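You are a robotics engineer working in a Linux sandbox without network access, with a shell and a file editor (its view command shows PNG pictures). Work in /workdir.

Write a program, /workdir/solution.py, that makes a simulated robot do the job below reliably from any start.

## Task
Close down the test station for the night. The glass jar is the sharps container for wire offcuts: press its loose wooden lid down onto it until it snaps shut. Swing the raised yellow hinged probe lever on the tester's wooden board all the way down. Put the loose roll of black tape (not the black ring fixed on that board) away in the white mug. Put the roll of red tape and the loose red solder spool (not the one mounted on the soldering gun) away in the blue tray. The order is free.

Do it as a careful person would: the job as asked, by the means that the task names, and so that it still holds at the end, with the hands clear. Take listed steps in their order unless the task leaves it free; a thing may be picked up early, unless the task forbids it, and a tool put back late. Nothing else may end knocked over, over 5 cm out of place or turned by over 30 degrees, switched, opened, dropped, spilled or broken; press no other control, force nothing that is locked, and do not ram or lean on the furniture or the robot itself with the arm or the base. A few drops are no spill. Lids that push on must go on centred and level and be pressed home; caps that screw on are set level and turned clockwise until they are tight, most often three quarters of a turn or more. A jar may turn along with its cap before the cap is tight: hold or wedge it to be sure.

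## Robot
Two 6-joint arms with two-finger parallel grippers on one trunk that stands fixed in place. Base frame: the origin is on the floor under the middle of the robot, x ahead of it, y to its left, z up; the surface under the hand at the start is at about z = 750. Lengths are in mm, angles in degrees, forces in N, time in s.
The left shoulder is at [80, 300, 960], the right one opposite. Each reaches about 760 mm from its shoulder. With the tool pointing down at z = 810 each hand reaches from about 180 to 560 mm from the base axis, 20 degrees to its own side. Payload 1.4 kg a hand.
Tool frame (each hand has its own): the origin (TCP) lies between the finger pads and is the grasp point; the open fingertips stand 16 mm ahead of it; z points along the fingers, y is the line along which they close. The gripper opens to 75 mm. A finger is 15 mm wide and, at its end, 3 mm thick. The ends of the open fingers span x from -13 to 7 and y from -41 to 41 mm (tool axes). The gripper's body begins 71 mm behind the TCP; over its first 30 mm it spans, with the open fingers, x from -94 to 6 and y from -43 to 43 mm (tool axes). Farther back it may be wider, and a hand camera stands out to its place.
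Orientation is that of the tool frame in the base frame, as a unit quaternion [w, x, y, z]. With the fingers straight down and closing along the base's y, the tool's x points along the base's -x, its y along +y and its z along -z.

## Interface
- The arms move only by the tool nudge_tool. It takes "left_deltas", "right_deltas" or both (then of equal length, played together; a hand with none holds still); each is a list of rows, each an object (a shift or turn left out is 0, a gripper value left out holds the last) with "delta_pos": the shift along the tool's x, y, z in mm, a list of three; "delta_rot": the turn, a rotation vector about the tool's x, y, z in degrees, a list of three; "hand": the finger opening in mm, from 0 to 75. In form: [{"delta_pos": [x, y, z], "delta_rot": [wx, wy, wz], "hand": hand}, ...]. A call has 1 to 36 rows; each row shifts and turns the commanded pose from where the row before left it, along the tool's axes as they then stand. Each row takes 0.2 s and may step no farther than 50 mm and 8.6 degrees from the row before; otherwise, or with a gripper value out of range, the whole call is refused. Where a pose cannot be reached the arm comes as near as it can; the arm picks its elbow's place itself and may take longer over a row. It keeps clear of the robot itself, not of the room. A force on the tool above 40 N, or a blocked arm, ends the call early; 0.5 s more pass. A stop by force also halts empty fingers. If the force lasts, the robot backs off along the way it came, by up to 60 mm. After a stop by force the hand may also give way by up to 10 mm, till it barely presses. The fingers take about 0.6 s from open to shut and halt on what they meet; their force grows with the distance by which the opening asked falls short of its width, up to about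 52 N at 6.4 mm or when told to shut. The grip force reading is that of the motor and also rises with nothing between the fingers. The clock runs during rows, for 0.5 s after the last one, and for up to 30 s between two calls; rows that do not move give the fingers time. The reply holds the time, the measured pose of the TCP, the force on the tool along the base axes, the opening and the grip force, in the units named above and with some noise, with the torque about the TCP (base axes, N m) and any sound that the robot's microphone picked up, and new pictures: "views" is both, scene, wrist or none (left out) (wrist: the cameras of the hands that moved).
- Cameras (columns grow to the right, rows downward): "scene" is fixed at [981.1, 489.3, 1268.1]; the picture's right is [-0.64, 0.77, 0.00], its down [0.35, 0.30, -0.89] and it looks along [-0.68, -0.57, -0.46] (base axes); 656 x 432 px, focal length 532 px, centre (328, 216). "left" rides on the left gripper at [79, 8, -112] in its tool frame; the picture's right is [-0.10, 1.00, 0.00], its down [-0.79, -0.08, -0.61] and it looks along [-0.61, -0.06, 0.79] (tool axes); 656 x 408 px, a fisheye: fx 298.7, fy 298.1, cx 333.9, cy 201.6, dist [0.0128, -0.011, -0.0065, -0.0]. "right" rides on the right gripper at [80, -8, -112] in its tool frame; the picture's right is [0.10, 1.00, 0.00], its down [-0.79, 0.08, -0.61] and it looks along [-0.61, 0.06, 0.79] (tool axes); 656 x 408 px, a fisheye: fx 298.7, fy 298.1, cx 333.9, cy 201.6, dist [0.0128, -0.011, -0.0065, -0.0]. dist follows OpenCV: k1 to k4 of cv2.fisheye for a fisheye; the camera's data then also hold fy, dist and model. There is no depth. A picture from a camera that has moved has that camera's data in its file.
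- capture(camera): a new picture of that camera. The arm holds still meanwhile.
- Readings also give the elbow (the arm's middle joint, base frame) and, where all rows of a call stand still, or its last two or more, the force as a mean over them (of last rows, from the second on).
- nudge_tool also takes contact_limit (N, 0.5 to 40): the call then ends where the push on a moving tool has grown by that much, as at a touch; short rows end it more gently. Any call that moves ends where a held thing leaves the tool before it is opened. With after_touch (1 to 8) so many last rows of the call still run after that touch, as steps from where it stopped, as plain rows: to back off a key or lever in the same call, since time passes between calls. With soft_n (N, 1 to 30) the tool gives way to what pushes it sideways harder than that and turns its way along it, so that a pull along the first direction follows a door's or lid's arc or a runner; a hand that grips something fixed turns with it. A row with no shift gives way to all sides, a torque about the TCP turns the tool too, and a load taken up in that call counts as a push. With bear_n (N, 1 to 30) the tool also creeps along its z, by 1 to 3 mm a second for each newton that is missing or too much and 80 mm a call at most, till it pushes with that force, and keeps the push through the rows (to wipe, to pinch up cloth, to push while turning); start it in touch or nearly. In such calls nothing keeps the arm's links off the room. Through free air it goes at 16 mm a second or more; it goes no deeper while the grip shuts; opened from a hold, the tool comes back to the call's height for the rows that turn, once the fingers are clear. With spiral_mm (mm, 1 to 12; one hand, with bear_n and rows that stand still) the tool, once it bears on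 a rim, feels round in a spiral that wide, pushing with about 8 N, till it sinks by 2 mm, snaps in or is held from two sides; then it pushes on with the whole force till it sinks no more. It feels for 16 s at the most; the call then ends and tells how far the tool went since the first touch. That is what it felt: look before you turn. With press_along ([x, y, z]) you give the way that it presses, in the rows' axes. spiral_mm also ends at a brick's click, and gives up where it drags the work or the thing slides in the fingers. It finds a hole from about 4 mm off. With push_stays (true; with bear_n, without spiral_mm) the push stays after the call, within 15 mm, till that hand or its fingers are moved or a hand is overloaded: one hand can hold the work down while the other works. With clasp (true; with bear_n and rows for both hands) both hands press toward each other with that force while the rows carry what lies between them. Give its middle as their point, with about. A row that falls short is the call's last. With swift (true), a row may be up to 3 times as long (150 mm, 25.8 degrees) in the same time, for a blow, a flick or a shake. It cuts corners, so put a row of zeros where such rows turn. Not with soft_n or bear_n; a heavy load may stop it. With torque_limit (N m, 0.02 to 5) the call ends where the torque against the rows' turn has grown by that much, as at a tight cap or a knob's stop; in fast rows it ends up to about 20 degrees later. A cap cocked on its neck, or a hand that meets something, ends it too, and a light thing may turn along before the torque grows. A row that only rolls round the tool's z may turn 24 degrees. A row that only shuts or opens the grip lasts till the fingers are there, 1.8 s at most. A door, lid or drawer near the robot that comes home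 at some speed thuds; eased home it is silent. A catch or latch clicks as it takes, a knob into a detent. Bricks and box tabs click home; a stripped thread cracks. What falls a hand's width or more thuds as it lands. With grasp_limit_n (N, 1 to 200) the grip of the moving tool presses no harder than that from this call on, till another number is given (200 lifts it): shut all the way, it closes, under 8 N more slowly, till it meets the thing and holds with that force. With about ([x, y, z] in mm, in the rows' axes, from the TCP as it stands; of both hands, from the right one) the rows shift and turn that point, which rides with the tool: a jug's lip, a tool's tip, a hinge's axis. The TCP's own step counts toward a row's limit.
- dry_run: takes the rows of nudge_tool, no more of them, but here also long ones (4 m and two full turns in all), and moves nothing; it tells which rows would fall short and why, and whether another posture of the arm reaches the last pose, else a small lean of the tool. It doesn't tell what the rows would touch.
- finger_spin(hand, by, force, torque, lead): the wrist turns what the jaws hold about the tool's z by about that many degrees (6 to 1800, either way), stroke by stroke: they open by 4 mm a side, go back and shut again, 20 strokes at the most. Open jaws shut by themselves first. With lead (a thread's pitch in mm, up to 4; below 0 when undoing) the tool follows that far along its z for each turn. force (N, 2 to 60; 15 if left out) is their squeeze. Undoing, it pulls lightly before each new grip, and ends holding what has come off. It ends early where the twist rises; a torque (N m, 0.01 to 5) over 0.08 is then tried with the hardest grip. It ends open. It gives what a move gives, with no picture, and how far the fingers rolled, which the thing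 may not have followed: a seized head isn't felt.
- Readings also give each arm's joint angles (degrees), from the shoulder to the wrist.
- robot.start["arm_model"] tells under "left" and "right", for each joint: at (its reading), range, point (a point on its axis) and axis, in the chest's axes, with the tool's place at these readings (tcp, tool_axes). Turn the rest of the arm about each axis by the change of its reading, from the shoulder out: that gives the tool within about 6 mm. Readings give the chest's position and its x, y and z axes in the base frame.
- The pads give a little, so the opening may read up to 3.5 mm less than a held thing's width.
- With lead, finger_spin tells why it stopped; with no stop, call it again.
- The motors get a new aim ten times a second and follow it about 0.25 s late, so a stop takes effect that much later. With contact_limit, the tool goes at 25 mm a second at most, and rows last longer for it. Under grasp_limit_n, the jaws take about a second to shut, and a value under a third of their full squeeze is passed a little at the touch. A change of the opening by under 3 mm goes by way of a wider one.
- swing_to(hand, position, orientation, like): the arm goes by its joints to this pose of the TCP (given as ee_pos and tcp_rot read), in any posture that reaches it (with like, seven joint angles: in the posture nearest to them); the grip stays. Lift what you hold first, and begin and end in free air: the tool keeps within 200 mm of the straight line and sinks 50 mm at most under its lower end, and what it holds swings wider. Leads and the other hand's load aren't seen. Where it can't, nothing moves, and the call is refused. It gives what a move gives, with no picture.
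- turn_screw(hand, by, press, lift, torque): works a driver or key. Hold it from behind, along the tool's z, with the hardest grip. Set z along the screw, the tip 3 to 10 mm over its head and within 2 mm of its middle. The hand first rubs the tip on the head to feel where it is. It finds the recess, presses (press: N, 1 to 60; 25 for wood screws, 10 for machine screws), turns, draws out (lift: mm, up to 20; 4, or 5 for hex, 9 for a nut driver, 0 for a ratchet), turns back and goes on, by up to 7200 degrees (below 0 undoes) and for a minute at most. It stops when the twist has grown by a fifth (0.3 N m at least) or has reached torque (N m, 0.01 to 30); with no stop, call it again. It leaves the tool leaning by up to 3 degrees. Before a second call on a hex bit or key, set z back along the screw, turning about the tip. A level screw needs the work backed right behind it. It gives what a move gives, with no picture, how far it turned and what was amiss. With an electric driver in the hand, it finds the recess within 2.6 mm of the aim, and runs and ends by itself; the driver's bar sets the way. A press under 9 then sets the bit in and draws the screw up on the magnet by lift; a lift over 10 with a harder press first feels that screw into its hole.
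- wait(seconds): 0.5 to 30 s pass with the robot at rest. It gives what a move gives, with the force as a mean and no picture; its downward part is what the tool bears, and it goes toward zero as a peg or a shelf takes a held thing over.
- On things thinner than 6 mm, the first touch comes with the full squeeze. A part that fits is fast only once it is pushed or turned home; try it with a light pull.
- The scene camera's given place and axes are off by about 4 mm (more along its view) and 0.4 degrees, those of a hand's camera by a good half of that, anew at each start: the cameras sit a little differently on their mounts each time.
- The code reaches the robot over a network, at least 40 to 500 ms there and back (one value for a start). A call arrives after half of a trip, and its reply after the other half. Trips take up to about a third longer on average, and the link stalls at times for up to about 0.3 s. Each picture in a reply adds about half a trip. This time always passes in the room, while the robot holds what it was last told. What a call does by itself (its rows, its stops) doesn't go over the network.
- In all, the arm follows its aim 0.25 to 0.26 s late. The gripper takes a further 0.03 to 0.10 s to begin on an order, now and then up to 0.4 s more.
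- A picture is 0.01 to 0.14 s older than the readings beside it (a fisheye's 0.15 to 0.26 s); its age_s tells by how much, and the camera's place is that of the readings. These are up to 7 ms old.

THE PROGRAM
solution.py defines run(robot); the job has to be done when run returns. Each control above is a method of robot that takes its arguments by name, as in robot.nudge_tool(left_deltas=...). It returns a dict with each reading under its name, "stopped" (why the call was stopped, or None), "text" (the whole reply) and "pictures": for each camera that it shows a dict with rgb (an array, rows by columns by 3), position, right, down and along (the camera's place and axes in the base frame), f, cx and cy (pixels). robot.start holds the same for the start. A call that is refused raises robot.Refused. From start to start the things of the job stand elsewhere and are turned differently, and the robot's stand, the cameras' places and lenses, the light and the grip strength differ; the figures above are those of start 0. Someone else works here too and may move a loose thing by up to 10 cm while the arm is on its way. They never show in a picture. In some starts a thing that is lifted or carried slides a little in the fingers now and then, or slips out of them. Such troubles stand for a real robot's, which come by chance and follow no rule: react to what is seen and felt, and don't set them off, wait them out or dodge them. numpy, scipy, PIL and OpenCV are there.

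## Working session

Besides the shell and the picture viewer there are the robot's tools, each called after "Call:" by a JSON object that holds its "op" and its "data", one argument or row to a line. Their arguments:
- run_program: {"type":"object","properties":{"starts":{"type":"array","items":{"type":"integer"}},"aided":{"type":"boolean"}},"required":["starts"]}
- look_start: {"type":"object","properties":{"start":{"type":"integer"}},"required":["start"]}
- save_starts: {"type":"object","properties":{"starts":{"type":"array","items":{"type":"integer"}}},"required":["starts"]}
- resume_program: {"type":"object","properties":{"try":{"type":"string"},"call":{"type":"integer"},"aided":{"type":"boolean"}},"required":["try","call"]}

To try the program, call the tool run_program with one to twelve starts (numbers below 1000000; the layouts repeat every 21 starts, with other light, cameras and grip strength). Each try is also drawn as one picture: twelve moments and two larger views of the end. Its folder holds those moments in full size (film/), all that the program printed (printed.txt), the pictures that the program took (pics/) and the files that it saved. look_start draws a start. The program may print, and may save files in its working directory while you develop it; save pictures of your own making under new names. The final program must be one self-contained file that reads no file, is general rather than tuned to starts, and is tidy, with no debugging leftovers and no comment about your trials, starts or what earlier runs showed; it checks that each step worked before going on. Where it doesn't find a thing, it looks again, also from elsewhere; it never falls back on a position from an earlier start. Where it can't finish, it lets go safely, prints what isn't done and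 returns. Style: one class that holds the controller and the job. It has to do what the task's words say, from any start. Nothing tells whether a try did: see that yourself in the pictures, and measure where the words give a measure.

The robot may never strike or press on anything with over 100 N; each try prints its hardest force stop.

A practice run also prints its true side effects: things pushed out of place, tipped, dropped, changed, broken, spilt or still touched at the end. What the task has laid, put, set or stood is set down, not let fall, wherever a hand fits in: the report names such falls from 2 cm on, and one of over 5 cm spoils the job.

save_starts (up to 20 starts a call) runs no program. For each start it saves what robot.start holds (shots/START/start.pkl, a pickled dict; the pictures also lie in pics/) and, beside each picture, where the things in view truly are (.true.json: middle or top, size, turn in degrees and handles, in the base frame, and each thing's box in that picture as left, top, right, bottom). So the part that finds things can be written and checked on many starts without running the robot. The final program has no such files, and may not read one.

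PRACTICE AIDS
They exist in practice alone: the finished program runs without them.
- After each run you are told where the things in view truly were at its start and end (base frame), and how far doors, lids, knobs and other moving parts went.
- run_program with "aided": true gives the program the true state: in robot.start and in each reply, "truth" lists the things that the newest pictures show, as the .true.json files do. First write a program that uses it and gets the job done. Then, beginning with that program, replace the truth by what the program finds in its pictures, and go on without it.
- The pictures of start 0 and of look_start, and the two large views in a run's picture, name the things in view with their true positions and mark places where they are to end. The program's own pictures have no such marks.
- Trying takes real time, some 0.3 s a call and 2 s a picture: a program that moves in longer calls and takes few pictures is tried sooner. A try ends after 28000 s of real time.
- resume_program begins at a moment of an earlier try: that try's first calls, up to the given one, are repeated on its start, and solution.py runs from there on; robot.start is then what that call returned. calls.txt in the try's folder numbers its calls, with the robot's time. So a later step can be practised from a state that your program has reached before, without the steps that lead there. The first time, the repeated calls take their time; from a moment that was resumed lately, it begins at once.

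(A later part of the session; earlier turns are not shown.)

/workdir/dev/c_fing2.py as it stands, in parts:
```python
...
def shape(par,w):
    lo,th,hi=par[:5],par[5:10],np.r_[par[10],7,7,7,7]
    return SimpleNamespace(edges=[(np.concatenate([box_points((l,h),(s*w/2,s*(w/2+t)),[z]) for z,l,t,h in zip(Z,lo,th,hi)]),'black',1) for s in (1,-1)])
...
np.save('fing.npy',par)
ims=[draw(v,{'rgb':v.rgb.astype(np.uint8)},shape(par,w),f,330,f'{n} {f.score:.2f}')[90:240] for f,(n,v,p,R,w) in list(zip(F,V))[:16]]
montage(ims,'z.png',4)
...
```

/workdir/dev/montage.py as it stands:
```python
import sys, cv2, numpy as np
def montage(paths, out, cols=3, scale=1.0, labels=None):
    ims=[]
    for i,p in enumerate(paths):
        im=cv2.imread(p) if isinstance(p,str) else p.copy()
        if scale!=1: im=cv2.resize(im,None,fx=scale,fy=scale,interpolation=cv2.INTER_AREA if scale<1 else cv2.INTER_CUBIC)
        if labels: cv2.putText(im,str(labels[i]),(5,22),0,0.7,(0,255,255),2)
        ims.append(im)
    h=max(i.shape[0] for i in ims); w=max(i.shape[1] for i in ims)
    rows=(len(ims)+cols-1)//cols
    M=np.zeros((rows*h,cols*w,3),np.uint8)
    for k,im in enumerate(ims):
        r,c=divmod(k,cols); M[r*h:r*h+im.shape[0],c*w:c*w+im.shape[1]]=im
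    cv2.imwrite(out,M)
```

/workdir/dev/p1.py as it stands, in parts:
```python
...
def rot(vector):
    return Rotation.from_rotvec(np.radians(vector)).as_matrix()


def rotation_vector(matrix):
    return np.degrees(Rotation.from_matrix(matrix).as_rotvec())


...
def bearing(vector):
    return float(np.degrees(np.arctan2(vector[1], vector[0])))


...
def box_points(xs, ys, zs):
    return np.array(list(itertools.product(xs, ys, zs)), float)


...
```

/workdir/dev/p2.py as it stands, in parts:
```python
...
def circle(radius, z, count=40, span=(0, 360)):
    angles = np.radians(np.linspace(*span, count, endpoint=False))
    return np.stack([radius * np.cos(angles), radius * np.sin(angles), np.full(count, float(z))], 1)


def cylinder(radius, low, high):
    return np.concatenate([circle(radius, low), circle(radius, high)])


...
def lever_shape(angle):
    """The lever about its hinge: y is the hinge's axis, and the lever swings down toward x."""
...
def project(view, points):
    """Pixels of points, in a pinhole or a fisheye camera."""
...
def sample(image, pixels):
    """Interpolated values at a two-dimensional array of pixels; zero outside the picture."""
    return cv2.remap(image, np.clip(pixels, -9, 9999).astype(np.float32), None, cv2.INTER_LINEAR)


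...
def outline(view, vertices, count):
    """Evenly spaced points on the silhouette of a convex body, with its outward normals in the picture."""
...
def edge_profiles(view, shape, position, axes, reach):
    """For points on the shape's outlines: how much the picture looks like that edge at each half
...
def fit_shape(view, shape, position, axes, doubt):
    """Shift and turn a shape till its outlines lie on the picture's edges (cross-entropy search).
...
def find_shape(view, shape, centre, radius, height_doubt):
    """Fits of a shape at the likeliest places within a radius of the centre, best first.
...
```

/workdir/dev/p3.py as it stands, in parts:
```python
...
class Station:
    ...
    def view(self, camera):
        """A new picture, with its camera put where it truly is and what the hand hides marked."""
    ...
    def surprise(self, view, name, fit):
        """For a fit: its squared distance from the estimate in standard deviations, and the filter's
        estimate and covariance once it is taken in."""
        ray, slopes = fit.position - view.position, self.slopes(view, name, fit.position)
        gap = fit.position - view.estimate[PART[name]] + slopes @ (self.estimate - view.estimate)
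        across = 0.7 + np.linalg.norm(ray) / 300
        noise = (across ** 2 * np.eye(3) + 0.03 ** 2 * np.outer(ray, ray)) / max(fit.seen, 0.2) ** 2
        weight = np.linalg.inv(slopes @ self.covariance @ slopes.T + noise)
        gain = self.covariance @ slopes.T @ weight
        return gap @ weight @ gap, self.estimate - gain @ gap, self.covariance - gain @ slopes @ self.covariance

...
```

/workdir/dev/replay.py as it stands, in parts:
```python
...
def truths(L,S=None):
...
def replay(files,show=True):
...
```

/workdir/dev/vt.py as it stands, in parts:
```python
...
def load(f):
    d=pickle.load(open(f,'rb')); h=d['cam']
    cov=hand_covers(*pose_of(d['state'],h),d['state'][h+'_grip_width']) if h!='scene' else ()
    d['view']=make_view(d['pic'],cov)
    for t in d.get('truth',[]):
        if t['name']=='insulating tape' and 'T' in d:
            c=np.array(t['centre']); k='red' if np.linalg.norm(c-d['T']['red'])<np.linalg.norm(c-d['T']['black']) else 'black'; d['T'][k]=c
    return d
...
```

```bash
            axes_of_lid = rot([0, 0, bearing(normal)]) @ rot([0, slope(normal), 0])
            return self.things['lid'].position + axes_of_lid @ [-44.3 - HOOK_OVERHANG, 0, 12] - axes @ FINGERTIP

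        top = self.things['lid'].position + 25 * UP - 40 * direction(bearing(normal))
        hand, axes = self.stance(hands, bearing(normal), top, FINGERTIP, range(20, 42, 3), 40)
        self.grip(hand, 0)
        self.travel(hand, goal() - 90 * axes[:, 2], axes)
        normal = normal + self.sight(hand, 'lid').axes[:, 2]
        self.close_in(hand, 'lid', axes, goal, 35)
        self.settle(hand, goal() + 5 * UP, step=6.0, within=1.2)
        low = direction(bearing(normal))
        level = goal() - slope(normal) / 19 * (6.5 * low + 12 * UP)
        self.follow(hand, [(goal(), axes), (level, axes)], step=2.5)
        spot = level + axes @ FINGERTIP
        for _ in range(2):
            self.bear(hand, spot, 4.5)
        start = self.fingertip(hand)
        for drawn in np.arange(2.0, 22.0, 2.0):
            tip = self.fingertip(hand)
            if self.snapped() or tip[2] < min(start[2], spot[2] + 2) - 5 or (tip - start) @ low > 10:
                break
            self.bear(hand, spot + drawn * low, 4.5)
        self.move(hand, self.pose(hand)[0] + 30 * UP - 8 * low, step=8.0)
        self.place('lid', at_height(self.things['lid'].position + 6 * low, SHAPES['lid'].z - 2), np.eye(3), (8, 8, 4))
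        return hand

    def press_lid(self, hands):
        """Press on the lid's middle till it snaps."""
        def goal():
            return self.things['lid'].position + 12.5 * UP - axes @ (FINGERTIP + [3, 0, 0])

        centre = self.things['lid'].position
        hand, axes = self.stance(hands[:1], bearing(centre - SHOULDER[hands[0]]), centre + 20 * UP,
                                 FINGERTIP, range(16, 50, 3))
        self.grip(hand, 0)
        self.travel(hand, goal() - 80 * axes[:, 2], axes)
        if slope(self.sight(hand, 'lid').axes[:, 2]) > 7:
            raise RuntimeError('the lid is still askew')
        self.close_in(hand, 'lid', axes, goal, 35)
        self.follow(hand, [(goal() + 8 * UP, axes), (goal(), axes)], step=6.0)
        for force in (5, 10, 15, 22, 28):
            self.bear(hand, goal() + axes @ FINGERTIP, force)
            if force >= 15 and self.snapped():
                break
        self.bear(hand, goal() + axes @ FINGERTIP, 0)
        self.move(hand, goal() - 80 * axes[:, 2], step=14.0)
        if slope(self.sight(hand, 'lid').axes[:, 2]) > 7 or not self.snapped():
            raise RuntimeError('the lid has not snapped shut')

    # ------------------------------------------------------------------ the lever

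    def lever_point(self, angle, along=LEVER_LENGTH, above=17.0):
        """A point that rides on the lever at an angle; by default, where its peg is held."""
        lever = self.things['lever']
        return lever.position + rot([0, 0, bearing(lever.axes[:, 0])]) @ rot([0, -angle, 0]) @ [along, 0, above]

    def see_lever(self, hand):
        """See the angle at which the lever stands."""
        view = self.view(hand)
        score, angle = max((self.track(view, 'lever', lever_shape(angle)).score, angle)
                           for angle in range(0, LEVER_RAISED + 1, 5))
        if score < LIKELY:
            if self.shapes['lever'].angle == LEVER_RAISED:
                del self.things['lever']
            raise RuntimeError('the lever is not to be seen')
        self.shapes['lever'] = lever_shape(angle)
        return angle

    def lower_lever(self):
        """Hold the lever by its peg and guide it down along its arc."""
        def goal():
            return self.lever_point(self.shapes['lever'].angle) - axes @ hold

        def stance(hands):
            return self.stance(hands, bearing(-self.things['lever'].axes[:, 0]),
                               self.lever_point(self.shapes['lever'].angle), hold, range(14, 42, 3), 20)

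        def overlook():
            return self.lever_point(0, 95, 150) - axes @ hold

        hold = np.array([1.0, 0.0, 6.0])
        hand, axes = stance(self.nearest_hands(self.locate('lever').position))
        self.grip(hand, 42)
        self.travel(hand, overlook(), axes)
        if self.shapes['lever'].angle < LEVER_RAISED and self.see_lever(hand) <= 5:
            return
        self.look(hand)
        hand, axes = stance([hand])
        self.move(hand, goal() - 70 * axes[:, 2], axes)
        self.close_in(hand, 'lever', axes, goal, 32)
        self.settle(hand, goal(), step=8.0)
        if not 7 < self.grip(hand, 0, force=12) < 24:
            raise RuntimeError('the fingers missed the lever')
        angles = range(self.shapes['lever'].angle - 5, -6, -5)
        self.shapes['lever'] = lever_shape(LEVER_RAISED - 5)
        self.follow(hand, [(self.lever_point(angle) - axes @ hold, axes) for angle in angles], step=8.0)
        self.move(hand, self.aim[hand][0], press=4.0)
        self.grip(hand, 36)
        self.follow(hand, [(self.aim[hand][0] + 50 * UP, axes), (overlook(), axes)], step=16.0)
        if self.see_lever(hand) > 5:
            raise RuntimeError('the lever is not down')

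    # ------------------------------------------------------------------ putting things away

    def load_points(self):
        """Points on the held thing, in the tool frame."""
        shape = SHAPES[self.held.name]
        return self.held.offset + cylinder(shape.radius, -shape.height / 2, shape.height / 2)[::2] @ self.held.turn.T

    @staticmethod
    def grasp_position(name, centre, axes):
        """Where the tool takes a thing with that centre: its fingertips just clear of the table."""
        lowest = axes @ (FINGERTIP + [5, 0, 0])
        return at_height(centre - axes @ GRASP_POINT, centre[2] - SHAPES[name].height / 2 + 3 - lowest[2])

    def tray_places(self, name, hand, tilt):
        """(cost, centre, axes) of the ways to set a thing down in the tray. The end that is nearer
        to what is still to come is kept free."""
        tray, shape, posts = self.things['tray'], SHAPES[name], self.posts(without=[name])
        to_come = [self.things[other].position for other in {'red tape', 'spool'} - {name} - self.done
                   if other in self.things]
        fingers = hand_points(2 * shape.radius + 10)
        for x, y in itertools.product((-56, -44, 44, 56), (0, -13, 13, -26, 26)):
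            centre = tray.position + tray.axes @ [x, y, 0]
            centre[2] = shape.z + TRAY_FLOOR
            cost = self.crowding(centre + circle(shape.radius, -shape.height / 2, 16), posts)
            cost -= sum(0.3 * (distance(centre, other) - distance(tray.position, other)) for other in to_come)
            for aside in range(-60, 61, 20) if np.isfinite(cost) else ():
                axes = tool_axes(bearing(centre - SHOULDER[hand]) + aside, tilt)
                position = self.grasp_position(name, centre, axes)
                if self.reachable(hand, position, axes) and self.reachable(hand, position + 50 * UP, axes):
                    yield cost + self.crowding(position + fingers @ axes.T, posts) + 0.04 * abs(aside), centre, axes

    def plan_pick(self, name, into, hands):
        """The hand, tilt and tool axes that take a thing with most room, and also reach where it goes."""
        centre, posts, fingers = self.things[name].position, self.posts(without=[name]), hand_points(FULL_OPENING)
        plans = []
        for hand, tilt in itertools.product(hands, range(12, 49, 6)):
            picks = []
            for aside in range(-75, 76, 15):
                axes = tool_axes(bearing(centre - SHOULDER[hand]) + aside, tilt)
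                position = self.grasp_position(name, centre, axes)
                if all(self.reachable(hand, position + shift, axes) for shift in (0, 45 * UP, -110 * axes[:, 2])):
                    points = np.concatenate([position + (fingers - [0, 0, back]) @ axes.T for back in (0, 20, 45)])
                    picks.append((self.crowding(points, posts) + 0.3 * tilt + 0.05 * abs(aside), axes))
            if picks:
                cost, axes = min(picks, key=lambda pick: pick[0])
                if into == 'tray':
                    cost += min((place[0] for place in self.tray_places(name, hand, tilt)), default=np.inf)
                else:
                    cost += 0.1 * distance(self.things[into].position, SHOULDER[hand]) - 0.15 * tilt
                plans.append((cost + 0.02 * distance(centre, SHOULDER[hand]), hand, tilt, axes))
        plans = [plan for plan in plans if np.isfinite(plan[0])]
        if not plans:
            raise RuntimeError(f'the {name} is out of reach')
        return min(plans, key=lambda plan: plan[0])[1:]

    def pick(self, name, into):
        def goal():
            return self.grasp_position(name, self.things[name].position, axes)

        self.locate(into)
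        self.locate(name)
        for _ in range(3):
            hand, tilt, axes = self.plan_pick(name, into, HANDS)
            expected = goal()
            self.grip(hand, FULL_OPENING)
            self.travel(hand, expected - 130 * axes[:, 2], axes)
            self.sight(hand, name)
            if distance(goal(), expected) < 15:
                break
        self.close_in(hand, name, axes, goal, 40)
        position, thing = goal(), self.things[name]
        self.move(hand, position, step=7.0)
        if self.pose(hand)[0][2] > position[2] + 8:
            raise RuntimeError(f'the fingers came down on the {name}')
        if abs(self.grip(hand, 0) - 2 * SHAPES[name].radius + 3) > 6:
            raise RuntimeError(f'the fingers missed the {name}')
        self.held = SimpleNamespace(name=name, hand=hand, tilt=tilt, taken=self.aim[hand], turn=axes.T,
                                    offset=(thing.position - position) @ axes)
        del self.things[name]
        self.move(hand, position + 20 * UP, step=7.0)
        self.check_hold()

    def check_hold(self):
        if self.opening(self.held.hand) < 12:
            raise RuntimeError(f'the {self.held.name} has slipped out')

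    def carry(self, position, axes):
        """Take the held thing to a pose by the lowest way that is clear, in case it slips."""
        hand, posts = self.held.hand, self.posts()
        points = np.r_[hand_points(self.opening(hand)), self.load_points()]

        def room(poses):
            return min(clearance(where + points @ how.T, posts) for where, how in poses)

        start, start_axes = self.aim[hand]
        middle, middle_axes = poses_between((start, start_axes), (position, axes), count=2)[0]
        across = direction(bearing(position - start) + 90)
        for rise, swerve in itertools.product(range(0, 140, 10), (0, 15, -15, 30, -30)):
            z = max(start[2], position[2]) + rise
            way = [(at_height(start, z), start_axes), (at_height(middle + swerve * across, z), middle_axes),
                   (at_height(position, z), axes)]
            needed = min(14.0, room(way[:1]), room(way[2:])) - 1
            if room(poses_between(*way[:2], 15) + poses_between(*way[1:], 15)) > max(needed, 4):
                break
        self.follow(hand, way + [(position, axes)], step=20.0)
        self.check_hold()

    def set_down(self, position):
        """Lower the held thing till it stands with the tool at a position, and let go."""
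        hand = self.held.hand
        self.move(hand, position - 2 * UP, step=6.0, press=SHAPES[self.held.name].weight)
        self.check_hold()
        if self.pose(hand)[0][2] > position[2] + 10:
            self.move(hand, position + 45 * UP, step=10.0)
            raise RuntimeError(f'something lies under the {self.held.name}')
        self.release()

    def release(self):
        hand = self.held.hand
        self.grip(hand, min(self.opening(hand) + 12, FULL_OPENING))
        self.held = None

    def over_tray(self, point):
        tray = self.things.get('tray')
        return bool(tray) and bool(np.all(np.abs((point - tray.position) @ tray.axes)[:2] < (74, 44)))

    def in_tray(self, name):
        position = self.things[name].position
        return self.over_tray(position) and position[2] < SHAPES[name].z + TRAY_FLOOR + 10

    def put_in_tray(self, name):
        def place():
            places = [(cost + 0.05 * distance(centre, self.aim[hand][0]), centre, axes)
                      for cost, centre, axes in self.tray_places(name, hand, self.held.tilt) if np.isfinite(cost)]
            if not places:
                raise RuntimeError('there is no room in the tray within reach')
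            _, centre, axes = min(places, key=lambda way: way[0])
            lowest = (self.load_points() @ axes.T)[:, 2].min()
            return centre, at_height(centre - axes @ self.held.offset, TABLE + TRAY_FLOOR - lowest), axes

        self.locate('tray')
        self.locate(name)
        if self.in_tray(name):
            return
        self.pick(name, 'tray')
        hand = self.held.hand
        centre, position, axes = place()
        for _ in range(3):
            self.carry(position + 42 * UP, axes)
            self.sight(hand, 'tray')
            centre, position, axes = place()
            if distance(position, self.aim[hand][0]) < 15:
                break
        self.settle(hand, position + 34 * UP, axes, within=3.0)
        self.set_down(position)
        self.place(name, centre, np.eye(3), (4, 4, 1))
        self.follow(hand, [(position + 40 * UP, axes), (position + 40 * UP - 110 * axes[:, 2], axes)], step=16.0)
        self.sight(hand, name)
        if not self.in_tray(name):
            raise RuntimeError(f'the {name} is not in the tray')

    def put_in_mug(self, name):
        """The hand does not fit into the mug: it lets go with its fingertips just over the rim."""
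        def mouth():
            return self.things['mug'].position + SHAPES['mug'].height / 2 * UP

        def goal():
            lowest = axes @ (FINGERTIP + [5, 0, 0])
            return at_height(mouth() - axes @ self.held.offset, mouth()[2] + 2 - lowest[2])

        self.pick(name, 'mug')
        hand = self.held.hand
        for _ in range(4):
            expected = mouth()
            _, axes = self.stance([hand], bearing(expected - SHOULDER[hand]), expected + 36 * UP,
                                  self.held.offset, range(self.held.tilt, 60, 2))
            self.carry(goal() + 30 * UP, axes)
            self.sight(hand, 'mug')
            if distance(mouth(), expected) < 12:
                break
        self.settle(hand, goal() + 16 * UP, step=8.0, within=1.5)
        self.sight(hand, 'mug')
        self.settle(hand, goal() + 10 * UP, step=4.0, within=1.5)
        self.move(hand, goal(), step=4.0)
        self.check_hold()
        self.release()
        above = self.aim[hand][0] + 25 * UP
        self.follow(hand, [(above, axes), (above - 90 * axes[:, 2], axes)], step=14.0)
        if name in self.look(hand) and not self.in_mug(name):
            raise RuntimeError(f'the {name} is not in the mug')

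    def in_mug(self, name):
        thing, mug = self.things[name], self.things['mug']
        return distance(thing.position, mug.position) < 25 and thing.position[2] < mug.position[2] + 25

    # ------------------------------------------------------------------ the whole job

    def recover(self):
        """After a step went wrong: put back what is held, let go and draw the hands back."""
        if self.held and self.opening(self.held.hand) > 12:
            position, axes = self.held.taken
            self.carry(position + 20 * UP, axes)
            self.set_down(position)
        self.held = None
        for hand in set(HANDS) - self.resting:
            if self.opening(hand) > 4:
                self.grip(hand, min(self.opening(hand) + 25, FULL_OPENING))
            position, axes = self.aim[hand]
            if position[2] < TRAVEL_HEIGHT:
                self.follow(hand, [(position + 25 * UP, axes), (position + 25 * UP - 50 * axes[:, 2], axes)], step=14.0)

    def inspect(self):
        """Look over the table with both hands, and take back what is not as it should be."""
        for hand in HANDS[::-1]:
            seen = self.look_out(hand, *LOOKOUTS[0])
            self.done -= {name for name in ('red tape', 'spool') if name in seen and not self.in_tray(name)}
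            if 'black tape' in seen and not ('mug' in self.things and self.in_mug('black tape')):
                self.done.discard('black tape')

    def attempt(self, label, step, *arguments):
        try:
            step(*arguments)
            return True
        except (RuntimeError, self.robot.Refused) as trouble:
            print(f'{label}: {trouble}')
            return False

    def close_down(self):
        steps = {'lid': (self.close_lid,), 'lever': (self.lower_lever,),
                 'red tape': (self.put_in_tray, 'red tape'), 'spool': (self.put_in_tray, 'spool'),
                 'black tape': (self.put_in_mug, 'black tape')}
        self.attempt('survey', self.inspect)
        for _ in range(2):
            for name, _ in itertools.product(steps, range(ATTEMPTS)):
                if name in self.done:
                    continue
                if self.attempt(name, *steps[name]):
                    self.done.add(name)
                else:
                    self.attempt('recovery', self.recover)
            self.attempt('inspection', self.inspect)
            if self.done == set(steps):
                break
        for hand in HANDS:
            self.attempt('rest', self.rest, hand)
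        undone = [name for name in steps if name not in self.done]
        print('Not done: ' + ', '.join(undone) if undone else 'The test station is closed down.')


def run(robot):
    Station(robot).close_down()
E
python3 - <<'E'
s=open('/workdir/dev/p1.py').read()
s=s.replace("JOINT_STIFFNESS =","JOINT_SPARE = np.array([3.0, 3.0, 9.0, 3.0, 3.0, 3.0])  # kept from the limits in planning\nJOINT_STIFFNESS =")
s=s.replace('''def distance(a, b):''','''def slope(normal):
    """Angle between a vector and the vertical."""
    return float(np.degrees(np.arctan2(np.hypot(normal[0], normal[1]), normal[2])))


def distance(a, b):''')
open('/workdir/dev/p1.py','w').write(s)
E
cat > replay.py <<'E'
"""replay recorded pictures through the filter; compare with truth"""
import sys,pickle,glob,time,numpy as np
exec(''.join(open(f'/workdir/dev/p{i}.py').read() for i in (1,2,3)))
np.set_printoptions(precision=1,suppress=True,linewidth=190)
def truths(L,S=None):
    T={}
    for t in L:
        n=t['name']; c=np.array(t['centre'],float)
        if n=='insulating tape': T.setdefault('tapes',[]).append(c)
        elif n=='probe lever': T['lever']=np.array(t['pivot']); T['angle']=t['now']
        elif n=='lid': T[n]=c
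        elif n=='mug': T[n]=c-19*direction(t['yaw'])+[0,0,.5]
        elif n=='blue tray': T['tray']=c
        elif n=='solder spool': T['spool']=c
    return T
def terr(name,p,T):
    c=T.get('tapes',[]) if 'tape' in name else [T[name]] if name in T else []
    return min((p-x for x in c),key=np.linalg.norm) if c else None
class Fake:
    def capture(s,camera): return {'pictures':{camera:s.d['pic']}}
def replay(files,show=True):
    R=Fake(); S=None
    for f in files:
        d=R.d=pickle.load(open(f,'rb'))
        if S is None: R.start=d['state']; S=Station(R)
        S.state=d['state']; S.held=d.get('held') and SimpleNamespace(**d['held'])
        if S.held: S.things.pop(S.held.name,None)
        T=truths(d['truth']); t=time.process_time()
        if 'angle' in T: S.shapes['lever']=lever_shape(T['angle'])
        before={k:v.position.copy() for k,v in S.things.items()}
        seen=S.look(d['cam']); out=[]
        for k,v in seen.items():
            e=terr(k,S.things[k].position,T); jump=k in before and np.linalg.norm(before[k]-S.things[k].position)
            out.append(f"{k[:5]}:{v.score:.2f}/{v.seen:.1f}"+('' if e is None else '(%.0f,%.0f,%.0f)'%tuple(e))+(f'J{jump:.0f}' if jump>8 else '')+(f' s{slope(v.axes[:,2]):.0f}@{bearing(v.axes[:,2]):.0f}' if k=='lid' else ''))
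        if show: print(f.split('snap_')[1][:-4],*out,flush=True)
    return S
if __name__=='__main__':
    fs=sorted(glob.glob('/workdir/runs/'+sys.argv[1]+'/snap*.pkl')); a,b=(int(x) for x in sys.argv[2:4])
    S=replay(fs[a:b]); print(S.estimate[:15]); print({h:np.array(m)[:,:3].std(0) for h,m in S.mounts.items() if m},{h:np.array(m)[:,:3].mean(0) for h,m in S.mounts.items() if m})
E
OMP_NUM_THREADS=1 python3 replay.py 015_start33 0 20
```

```text
000_scene_all red t:0.64/1.0(-1,-6,1) black:0.58/1.0(2,-5,0) spool:0.71/1.0(2,-5,-0) mug:0.74/1.0(-0,-7,-0) lid:0.76/1.0(-5,-10,-3) s21@49 lever:0.59/1.0(-4,-12,0)
001_right_survey red t:0.61/1.0(-3,-5,0) mug:0.40/0.3(1,-4,0) lid:0.75/0.8(-3,-5,-2) s20@45 tray:0.77/1.0(-4,-6,-0) lever:0.56/1.0(-5,-7,-0)
002_right_lever110 lever:0.59/1.0(-3,-4,-0)
003_right_lever40 lever:0.55/1.0(-2,-3,-0)
004_right_lid95 red t:0.64/1.0(1,-1,0) black:0.54/1.0(2,-2,0) spool:0.71/1.0(2,-1,-0) mug:0.73/1.0(4,-0,0) lid:0.71/1.0(1,-1,-1) s19@46 tray:0.65/0.4(0,-3,-0)
005_right_lid25 red t:0.59/1.0(2,0,0) black:0.53/1.0(1,-2,0) spool:0.54/0.8(2,-1,-0) mug:0.60/1.0(4,1,0) lid:0.60/1.0(2,-1,-1) s19@45 tray:0.60/0.4(0,-1,-0)
006_left_survey red t:0.68/1.0(1,-0,1) black:0.64/0.9(1,-1,0) spool:0.67/1.0(1,-1,-0) mug:0.48/0.4(4,1,0) lid:0.64/0.8(1,-1,-1) s18@49 tray:0.69/0.9(1,-1,-0)
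007_left_tray red t:0.49/0.3(-2,-1,1) spool:0.72/1.0(-2,-1,-0) mug:0.69/0.7(1,0,0) lid:0.69/1.0(-1,-1,-1) s18@51 tray:0.72/0.8(-2,-2,-0) lever:0.50/1.0(-3,-1,0)
008_left_red140 red t:0.65/1.0(-1,-2,1) black:0.60/1.0(-2,-2,-0) spool:0.72/0.9(-1,-2,-0) mug:0.57/0.4(1,0,0) lid:0.72/1.0(-0,-1,-1) s19@47 tray:0.64/0.9(-1,-2,-0)
009_left_red55 red t:0.61/1.0(-0,-3,1) black:0.59/1.0(-1,-3,-0) spool:0.70/0.6(-0,-2,-0) mug:0.54/0.4(2,-1,0) tray:0.61/0.6(-1,-3,-0)
010_left_spool140 red t:0.67/0.9(1,-3,1) black:0.61/1.0(0,-4,-0) spool:0.67/1.0(1,-3,-0) mug:0.61/0.5(3,-2,0) lid:0.60/0.5(1,-3,-1) s20@48 tray:0.66/0.9(0,-3,-0) lever:0.53/0.6(-2,-3,0)
011_left_spool55 red t:0.65/1.0(1,-3,1) black:0.58/0.9(1,-4,-0) spool:0.62/1.0(1,-4,-0) tray:0.57/0.6(0,-3,-0)
012_left_black140 black:0.59/1.0(1,-5,-0) spool:0.67/1.0(1,-4,-0) mug:0.57/0.7(3,-3,0) lid:0.67/1.0(1,-4,-1) s19@47 lever:0.38/1.0(-1,-4,-0)
013_left_black55 black:0.61/1.0(2,-5,-0) spool:0.66/1.0(2,-4,-0) mug:0.45/0.4(4,-4,0) lid:0.62/0.5(2,-4,-1) s20@47
014_left_mug90 mug:0.56/0.8(3,-4,0) lid:0.51/1.0(1,-4,-0) s19@45 lever:0.54/1.0(-1,-4,-0)
015_left_mug0 mug:0.58/0.8(3,-4,0) lid:0.44/0.4(1,-4,-0) s18@46 lever:0.41/0.9(-1,-4,-0)
[ 0.4  0.1  0.1 -0.6 -2.3  2.9 -0.4  0.1 -0.2  0.5  0.1 -2.2  0.1 -0.   0. ]
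{'left': array([0.3, 0.3, 0.5]), 'right': array([0.2, 0.2, 0.5])} {'left': array([ 1.6, -2.6, -0.5]), 'right': array([-2. ,  2.7,  3.1])}
```

```bash
cd /workdir/dev; OMP_NUM_THREADS=1 python3 replay.py 016_start21 0 70 | awk 'NR<9 || NR==12 || (NR>24 && NR<29) || NR>36' | cut -c1-215
```

```text
001_right red t:0.57/1.0(6,11,0) spool:0.66/1.0(8,15,0) mug:0.45/1.0(23,22,0) lid:0.60/0.8(13,12,-3) s15@52 tray:0.75/0.9(6,8,-0) lever:0.52/0.8(5,7,-0)
002_left red t:0.63/1.0(-0,-2,0)J14 black:0.56/1.0(0,-2,0) spool:0.62/1.0(-1,-1,-0)J18 mug:0.62/1.0(2,0,0)J30 lid:0.72/0.5(2,-2,-3)J17 s18@49 tray:0.63/1.0(-0,-1,-0)J11 lever:0.39/1.0(-3,-1,-0)J12
003_scene red t:0.77/1.0(-2,-4,0) black:0.63/1.0(-2,-4,0) spool:0.75/1.0(-3,-3,-0) mug:0.75/0.8(-1,-2,0) lid:0.79/1.0(-1,-4,-2) s19@42 tray:0.56/1.0(-2,-3,-0)
004_right red t:0.59/1.0(-2,-3,0) black:0.51/1.0(-3,-2,1) spool:0.67/1.0(-2,-2,-0) mug:0.44/0.6(-1,-0,0) lid:0.66/0.9(-1,-3,-2) s18@47 tray:0.64/0.4(-1,-3,-0) lever:0.36/0.8(-4,1,-0)
005_right red t:0.58/1.0(-2,-3,0) black:0.45/0.7(-3,-2,1) spool:0.67/1.0(-3,-2,-0) mug:0.52/0.6(-1,-0,0) lid:0.62/0.8(-2,-3,-2) s18@47 tray:0.53/0.3(-2,-3,-0)
006_right red t:0.56/1.0(-2,-3,0) black:0.45/0.6(-3,-2,0) spool:0.68/1.0(-3,-2,-0) mug:0.50/0.5(-1,-0,0) lid:0.53/0.7(-2,-3,-2) s18@46 tray:0.55/0.4(-2,-3,-0)
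007_right red t:0.64/0.6(-3,-2,0) black:0.53/1.0(-3,-2,1) spool:0.64/1.0(-3,-1,-0) mug:0.40/0.5(-2,0,0) lid:0.59/1.0(-5,-5,3)J17 s4@40 lever:0.40/0.9(-6,2,-0)
008_right red t:0.62/0.8(-2,-2,0) black:0.53/1.0(-3,-2,1) spool:0.62/1.0(-2,-2,-0) lever:0.37/0.6(-5,2,-0)
012_right red t:0.56/0.4(0,-3,0) black:0.54/1.0(-1,-2,1) spool:0.66/1.0(-1,-2,-0) lid:0.37/0.9(-1,-4,2) s1@-171
025_right mug:0.46/0.4(-1,-1,1) lever:0.36/1.0(-0,-13,-0)J10
026_right lever:0.37/1.0(-0,-14,-0)
027_right mug:0.40/0.3(-1,-1,1)
028_right red t:0.61/1.0(-1,-2,0) black:0.49/1.0(-2,-1,1) spool:0.68/1.0(-1,-1,0) mug:0.47/0.7(-1,-0,1) lid:0.70/0.6(-1,-2,1) s1@-159 tray:0.78/0.8(-1,-2,0)
037_right red t:0.58/1.0(-2,-2,1) black:0.50/1.0(-2,-2,1) spool:0.67/1.0(-2,-1,0) lid:0.57/0.6(-2,-3,0) s1@-116 tray:0.71/0.4(-3,-2,0)
038_right red t:0.53/1.0(-2,-1,1) spool:0.67/1.0(-2,-1,0) mug:0.34/0.4(-2,-1,1) lid:0.73/0.7(-2,-2,0) s2@-96 tray:0.50/0.3(-2,-2,0)
039_right mug:0.36/1.0(-3,-0,1) lid:0.71/1.0(-2,-2,-0) s0@-162 tray:0.57/0.4(-3,-1,0)
040_right mug:0.35/0.8(-3,-0,1) lid:0.72/0.9(-2,-2,0) s1@-161 tray:0.58/0.4(-4,-0,0)
041_right lid:0.66/0.6(-2,-2,0) s1@-120 tray:0.54/0.3(-4,-1,0)
042_right red t:0.57/1.0(-3,2,0) black:0.43/0.7(-3,-1,1) spool:0.66/1.0(-3,0,0) mug:0.47/1.0(-3,-0,1) lid:0.69/0.8(-3,-2,-0) s1@-124 tray:0.76/0.8(-4,-1,0)
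043_left red t:0.64/1.0(-1,-2,1) black:0.62/1.0(-2,-3,0) spool:0.66/1.0(-1,-2,0) lid:0.70/1.0(-1,-4,-0) s1@76 tray:0.63/0.7(-3,-2,0)
044_left red t:0.59/1.0(-0,-2,1) black:0.59/1.0(-1,-4,0) spool:0.68/1.0(-1,-3,0) tray:0.59/0.6(-3,-3,0)
045_left mug:0.40/0.5(-2,-4,1) lid:0.71/1.0(-1,-4,-0) s1@107 tray:0.57/0.8(-3,-3,0)
046_left red t:0.63/1.0(-2,-5,-0) spool:0.73/0.7(-1,-3,0) mug:0.51/1.0(-2,-4,1) lid:0.68/1.0(-1,-4,-0) s1@95 tray:0.65/0.9(-3,-3,0) lever:0.35/0.3(-2,-14,-1)
047_left red t:0.57/1.0(-2,-7,0) black:0.61/1.0(-1,-5,0) spool:0.65/1.0(-1,-3,0) mug:0.60/1.0(-2,-4,1) lid:0.55/0.4(-1,-5,-0) s1@102 tray:0.62/0.9(-3,-4,1) lever:0.42/1.0(-2,-14,-1)
048_left red t:0.45/0.5(-2,-7,0) black:0.56/0.6(-1,-5,0) spool:0.61/1.0(-1,-3,0) mug:0.54/0.5(-2,-4,1) tray:0.57/0.6(-3,-4,1) lever:0.43/1.0(-2,-14,-1)
049_right red t:0.71/1.0(-2,-5,0) black:0.43/0.6(-1,-5,0) spool:0.66/1.0(0,-6,0) mug:0.47/1.0(-2,-4,1) lid:0.70/0.7(-1,-5,-0) s1@144 tray:0.77/0.9(-3,-4,1)
050_left red t:0.57/1.0(-2,-5,0) black:0.62/1.0(-1,-5,0) spool:0.65/1.0(1,-6,0) mug:0.61/1.0(-2,-4,1) lid:0.56/0.4(-1,-5,-0) s0@159 tray:0.63/0.9(-3,-4,1) lever:0.52/1.0(-2,-14,-1)
051_left red t:0.47/0.5(-2,-5,0) black:0.52/0.6(-1,-5,0) spool:0.63/1.0(1,-6,-0) mug:0.56/0.5(-2,-4,1) tray:0.58/0.6(-3,-4,1) lever:0.46/0.9(-2,-14,-1)
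052_left red t:0.51/1.0(-2,-6,1) lid:0.65/0.7(-1,-5,-0) s2@114 tray:0.61/0.5(-3,-4,1)
053_left red t:0.40/1.0(-7,2,1) spool:0.71/1.0(5,-18,-19) mug:0.47/1.0(-2,-4,1) lid:0.74/1.0(-1,-4,-0) s1@125 tray:0.69/0.7(-3,-3,1)
054_left black:0.61/1.0(-2,-4,0) mug:0.57/0.6(-2,-3,1) lid:0.68/1.0(-1,-4,-0) s0@40 tray:0.57/0.4(-3,-3,1) lever:0.53/1.0(-2,-13,-1)
055_left black:0.59/1.0(-2,-4,0) lid:0.57/0.8(-1,-4,-1) s1@65 tray:0.62/0.5(-3,-4,1)
056_left mug:0.56/0.5(-2,-4,1) lid:0.37/0.5(-1,-4,-0) s1@-48
057_left mug:0.56/0.5(-2,-4,1) lid:0.37/0.5(-1,-4,-0) s1@-44
058_left mug:0.48/0.5(-2,-4,1) lid:0.38/0.5(-1,-4,-0) s1@-85
059_right spool:0.65/1.0(2,1,-19)J20 mug:0.47/1.0(-3,-2,1) lid:0.69/0.8(-1,-4,-0) s1@-157 tray:0.75/0.9(-3,-4,1)
060_left red t:0.47/1.0(-7,1,1) black:0.54/1.0(-2,-7,0) spool:0.74/1.0(1,-23,-19)J23 mug:0.64/1.0(-3,-3,1) lid:0.61/0.4(-1,-5,-0) s2@-159 tray:0.62/1.0(-3,-4,1) lever:0.49/1.0(-2,-13,-1)
061_left red t:0.33/0.6(-6,1,1) black:0.61/1.0(-0,-6,0) spool:0.71/0.6(-2,-24,-19) mug:0.62/0.7(-3,-3,1) lid:0.66/0.9(-1,-5,-0) s1@52 tray:0.57/0.7(-3,-4,1) lever:0.42/1.0(-2,-13,-1)
062_left black:0.60/1.0(0,-6,0) lid:0.57/0.6(-1,-5,-0) s1@88 tray:0.60/0.5(-3,-4,1)
063_left mug:0.54/0.6(-3,-3,1) lid:0.42/0.4(-1,-5,-0) s1@-124
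064_left mug:0.55/0.6(-3,-3,1) lid:0.43/0.4(-1,-5,-0) s1@-124 lever:0.34/1.0(-3,-13,-1)
065_left mug:0.51/0.5(-3,-3,1) lid:0.41/0.4(-1,-5,-0) s1@-127 lever:0.41/0.9(-3,-13,-1)
066_left mug:0.52/0.5(-3,-3,1) lid:0.41/0.4(-1,-5,-0) s1@-93 lever:0.40/0.9(-2,-13,-1)
067_left mug:0.47/0.5(-3,-3,1) lid:0.39/0.5(-1,-5,-0) s1@-53 lever:0.36/0.9(-2,-13,-1)
068_left mug:0.68/0.7(-3,-3,1) lid:0.44/0.6(-1,-5,-0) s1@-72 lever:0.50/1.0(-2,-13,-1)
[-0.3  0.3 -0.1 -0.  -0.3  1.  -1.   0.7 -1.   2.5 -0.4 -0.2 -0.5 -0.1 -0.9]
{'left': array([0.3, 0.3, 0.5]), 'right': array([0.3, 0.6, 0.8])} {'left': array([-0.2,  0.2, -1.2]), 'right': array([2. , 0.9, 0. ])}
```

```bash
cd /workdir/dev; sed -i 's/0.03 \*\* 2 \* np.outer(ray, ray)/0.018 ** 2 * np.outer(ray, ray)/' p3.py; cat > t_lev3.py <<'E'
from replay import *
import cv2
from montage import montage
def draw(view,shape,fit,size=220,label=''):
    P=[outline(view,fit.position+v@fit.axes.T,50)[0] for v,_,_ in shape.edges]; uv=project(view,np.concatenate(P))
    c=(uv.max(0)+uv.min(0))/2; k=size/(np.ptp(uv,axis=0).max()*1.35+6)
    im=cv2.warpAffine(view.rgb[...,::-1].astype(np.uint8).copy(),np.array([[k,0,size/2-k*c[0]],[0,k,size/2-k*c[1]]]),(size,size),flags=cv2.INTER_CUBIC)
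    for u in (uv-c)*k+size/2: cv2.circle(im,(int(u[0]*16),int(u[1]*16)),14,(0,255,0),-1,cv2.LINE_AA,4)
    cv2.putText(im,label,(2,12),0,.42,(255,255,0),1); return im
if __name__=='__main__':
    fs=sorted(glob.glob('/workdir/runs/016_start21/snap*.pkl')); S=replay(fs[:7],False); ims=[]
    print('yaw',bearing(S.things['lever'].axes[:,0]))
    for i in (0,1,8,24,25,26):
        d=S.robot.d=pickle.load(open(fs[i],'rb')); S.state=d['state']; v=S.view(d['cam']); T=truths(d['truth']); sh=lever_shape(T['angle'])
        f=fit_shape(v,sh,T['lever']+[-2,-2,0],rot([0,0,135]),[3,3,2,1,1,3]); g=find_shape(v,sh,T['lever'],60,5)[0]
        ims+=[draw(v,sh,x,300,f"{i} {x.score:.2f} yaw {bearing(x.axes[:,0]):.0f} {x.position-T['lever']}") for x in (f,g)]
    montage(ims,'z.png',4)
E
OMP_NUM_THREADS=1 python3 t_lev3.py
```

```text
yaw -100.93235304140129
```

View /workdir/dev/z.png

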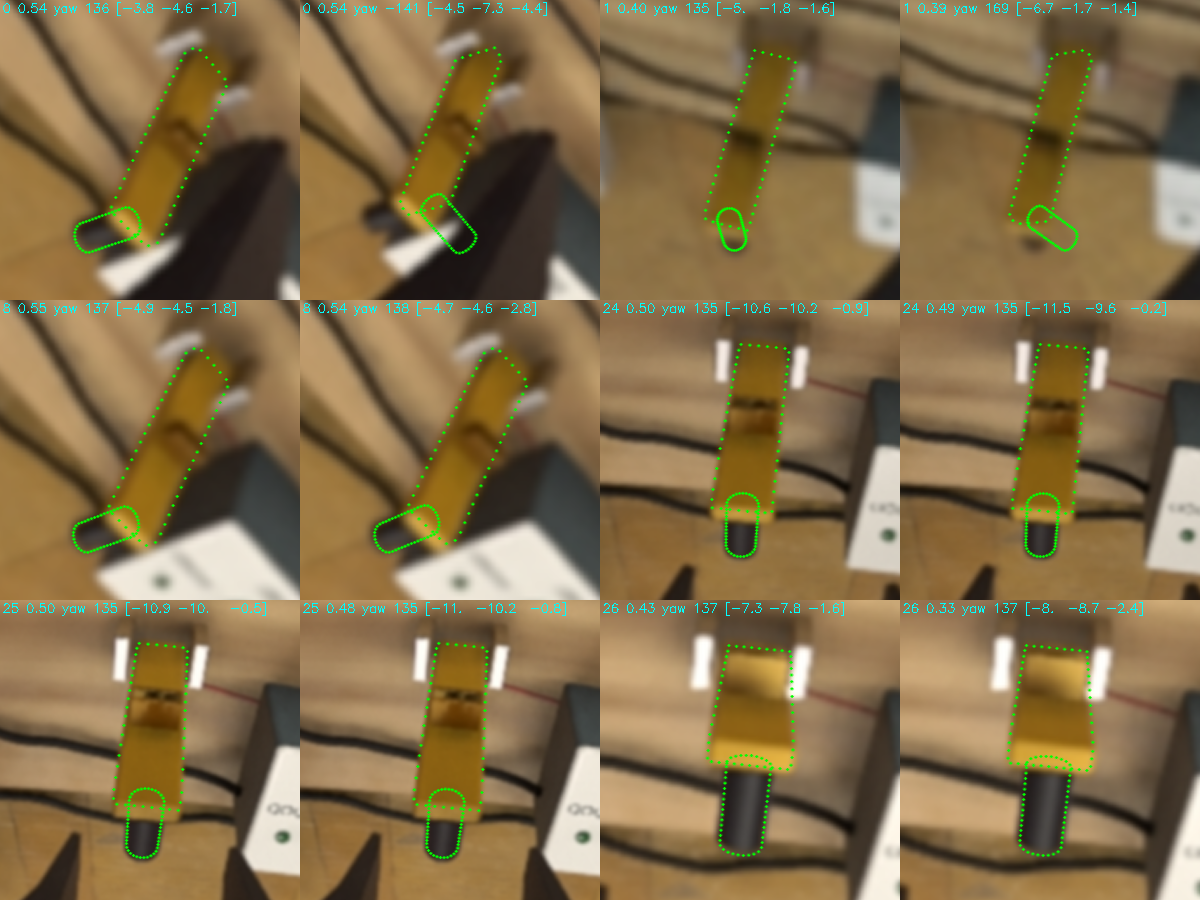

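```bash
cd /workdir/dev; cat > t_panel.py <<'E'
from t_lev3 import *
ims=[]
for st in (33,24):
    fs=sorted(glob.glob(f'/workdir/runs/015_start{st}/snap*.pkl')); S=replay(fs,False)
    for i in (0,2):
        d=S.robot.d=pickle.load(open(fs[i],'rb')); S.state=d['state']; v=S.view(d['cam'])
        ax=[t for t in d['truth'] if t['name']=='probe lever'][0]['axis']; yaw=bearing(np.array(ax))+90
        L=S.things['lever']; print(st,yaw,bearing(L.axes[:,0]))
        xs,ys=np.meshgrid(np.arange(-110,30,.5),np.arange(-260,40,.5),indexing='ij')
        P=L.position+np.stack([xs,ys,0*xs+34],-1)@rot([0,0,yaw]).T
        im=sample(v.rgb,project(v,P)).astype(np.uint8)[...,::-1].copy(); w=(sample(v.colour['white'],project(v,P))>.5).astype(np.uint8)
        n,lab,stt,_=cv2.connectedComponentsWithStats(cv2.morphologyEx(w,cv2.MORPH_OPEN,np.ones((7,7)))); k=1+stt[1:,4].argmax(); y0,x0,h,wd=stt[k,:4]
        print(' x',-110+x0/2,-110+(x0+wd)/2,'y',-260+y0/2,-260+(y0+h)/2); ims.append(im)
montage(ims,'z.png',2)
E
OMP_NUM_THREADS=1 python3 t_panel.py
```

```text
33 135.0 136.30191959141268
 x -89.5 9.0 y -256.5 -42.0
33 135.0 136.30191959141268
 x -88.0 -10.0 y -211.5 -42.5
24 180.0 -178.119507231477
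 x -110.0 -10.5 y -216.0 -47.5
24 180.0 -178.119507231477
 x -86.0 -5.0 y -212.0 -42.5
```

View /workdir/dev/z.png

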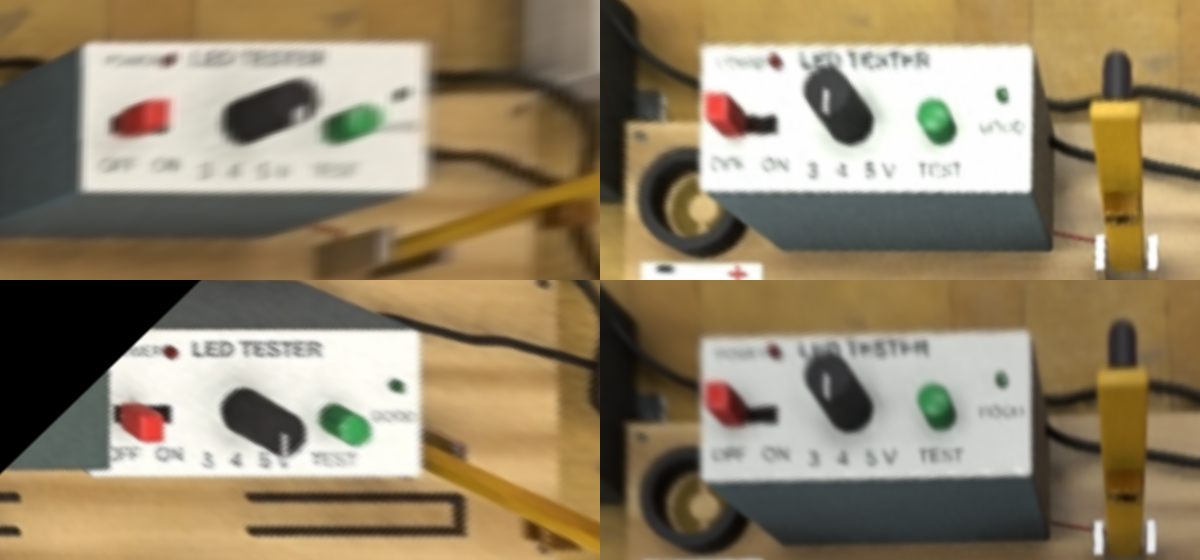

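```bash
cd /workdir/dev; cat > t_lev4.py <<'E'
from t_lev3 import *
V=[]
for st in (21,23,24,27,30,33,36,40):
    fs=sorted(glob.glob(f'/workdir/runs/015_start{st}/snap*.pkl')); S=replay(fs[:6],False)
    for i in (0,1,2,3):
        d=S.robot.d=pickle.load(open(fs[i],'rb')); S.state=d['state']; v=S.view(d['cam'])
        t=[t for t in d['truth'] if t['name']=='probe lever']
        if t: V.append([v,S.things['lever'].position,rot([0,0,bearing(np.array(t[0]['axis']))+90]),np.array(t[0]['pivot'])])
def shape(p):
    sw=rot([0,-95,0])
    return SimpleNamespace(edges=[(box_points((p[0],p[1]),(-p[2],p[2]),(-p[3],p[3]))@sw.T,'yellow',1),((cylinder(p[4],p[11],p[5])+[77,0,0])@sw.T,'black',1),(box_points(p[6:8],p[8:10],[p[10]]),'white',1)])
par=np.array([2,83,9.6,3,5.2,27,-86,-12,-211,-45,34.5,5.])
def sc(v,sh,p,R):
    pr,seen,_=edge_profiles(v,sh,p,R,1); return pr[:,1:4].mean()
for it in range(4):
    F=[fit_shape(v,shape(par),p,R,[6,6,4,1.5,1.5,2]) for v,p,R,_ in V]
    print(np.mean([f.score for f in F]).round(3),par.tolist(),'yaw err',np.mean([(bearing(f.axes[:,0])-bearing(x[2][:,0])+180)%360-180 for f,x in zip(F,V)]).round(2),'pos',np.mean([(f.position-x[3])@x[2] for f,x in zip(F,V)],0),'lean',np.mean([rotation_vector(x[2].T@f.axes) for f,x in zip(F,V)],0),flush=True)
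    tot=lambda q:np.mean([sc(x[0],shape(q),f.position,f.axes) for f,x in zip(F,V)])
    best=tot(par)
    for step in (2,1,.5):
        for i in range(11):
            for d in (step,-step):
                q=par.copy(); q[i]+=d*(.5 if i in(2,3,4) else 1); t=tot(q)
                if t>best: best,par=t,q; break
montage([draw(x[0],shape(par),f,400,f'{f.score:.2f}')[80:320] for f,x in list(zip(F,V))[:9]],'z.png',3)
E
OMP_NUM_THREADS=1 python3 t_lev4.py
```

```text
0.601 [2.0, 83.0, 9.6, 3.0, 5.2, 27.0, -86.0, -12.0, -211.0, -45.0, 34.5, 5.0] yaw err -0.35 pos [ 0.4  5.  -0. ] lean [ 0.2  0.6 -0.4]
0.621 [4.5, 79.5, 9.35, 2.5, 5.45, 26.0, -86.0, -12.5, -212.0, -45.0, 34.5, 5.0] yaw err -0.25 pos [0.4 4.9 0.4] lean [ 0.3  0.5 -0.2]
0.622 [4.5, 79.0, 9.35, 2.5, 5.45, 26.0, -86.5, -12.5, -212.5, -45.0, 34.5, 5.0] yaw err -0.21 pos [0.3 4.9 0.4] lean [ 0.3  0.3 -0.2]
0.622 [4.5, 79.0, 9.35, 2.5, 5.45, 25.5, -87.0, -12.5, -213.0, -45.0, 34.5, 5.0] yaw err -0.17 pos [0.3 5.  0.4] lean [ 0.3  0.2 -0.2]
```

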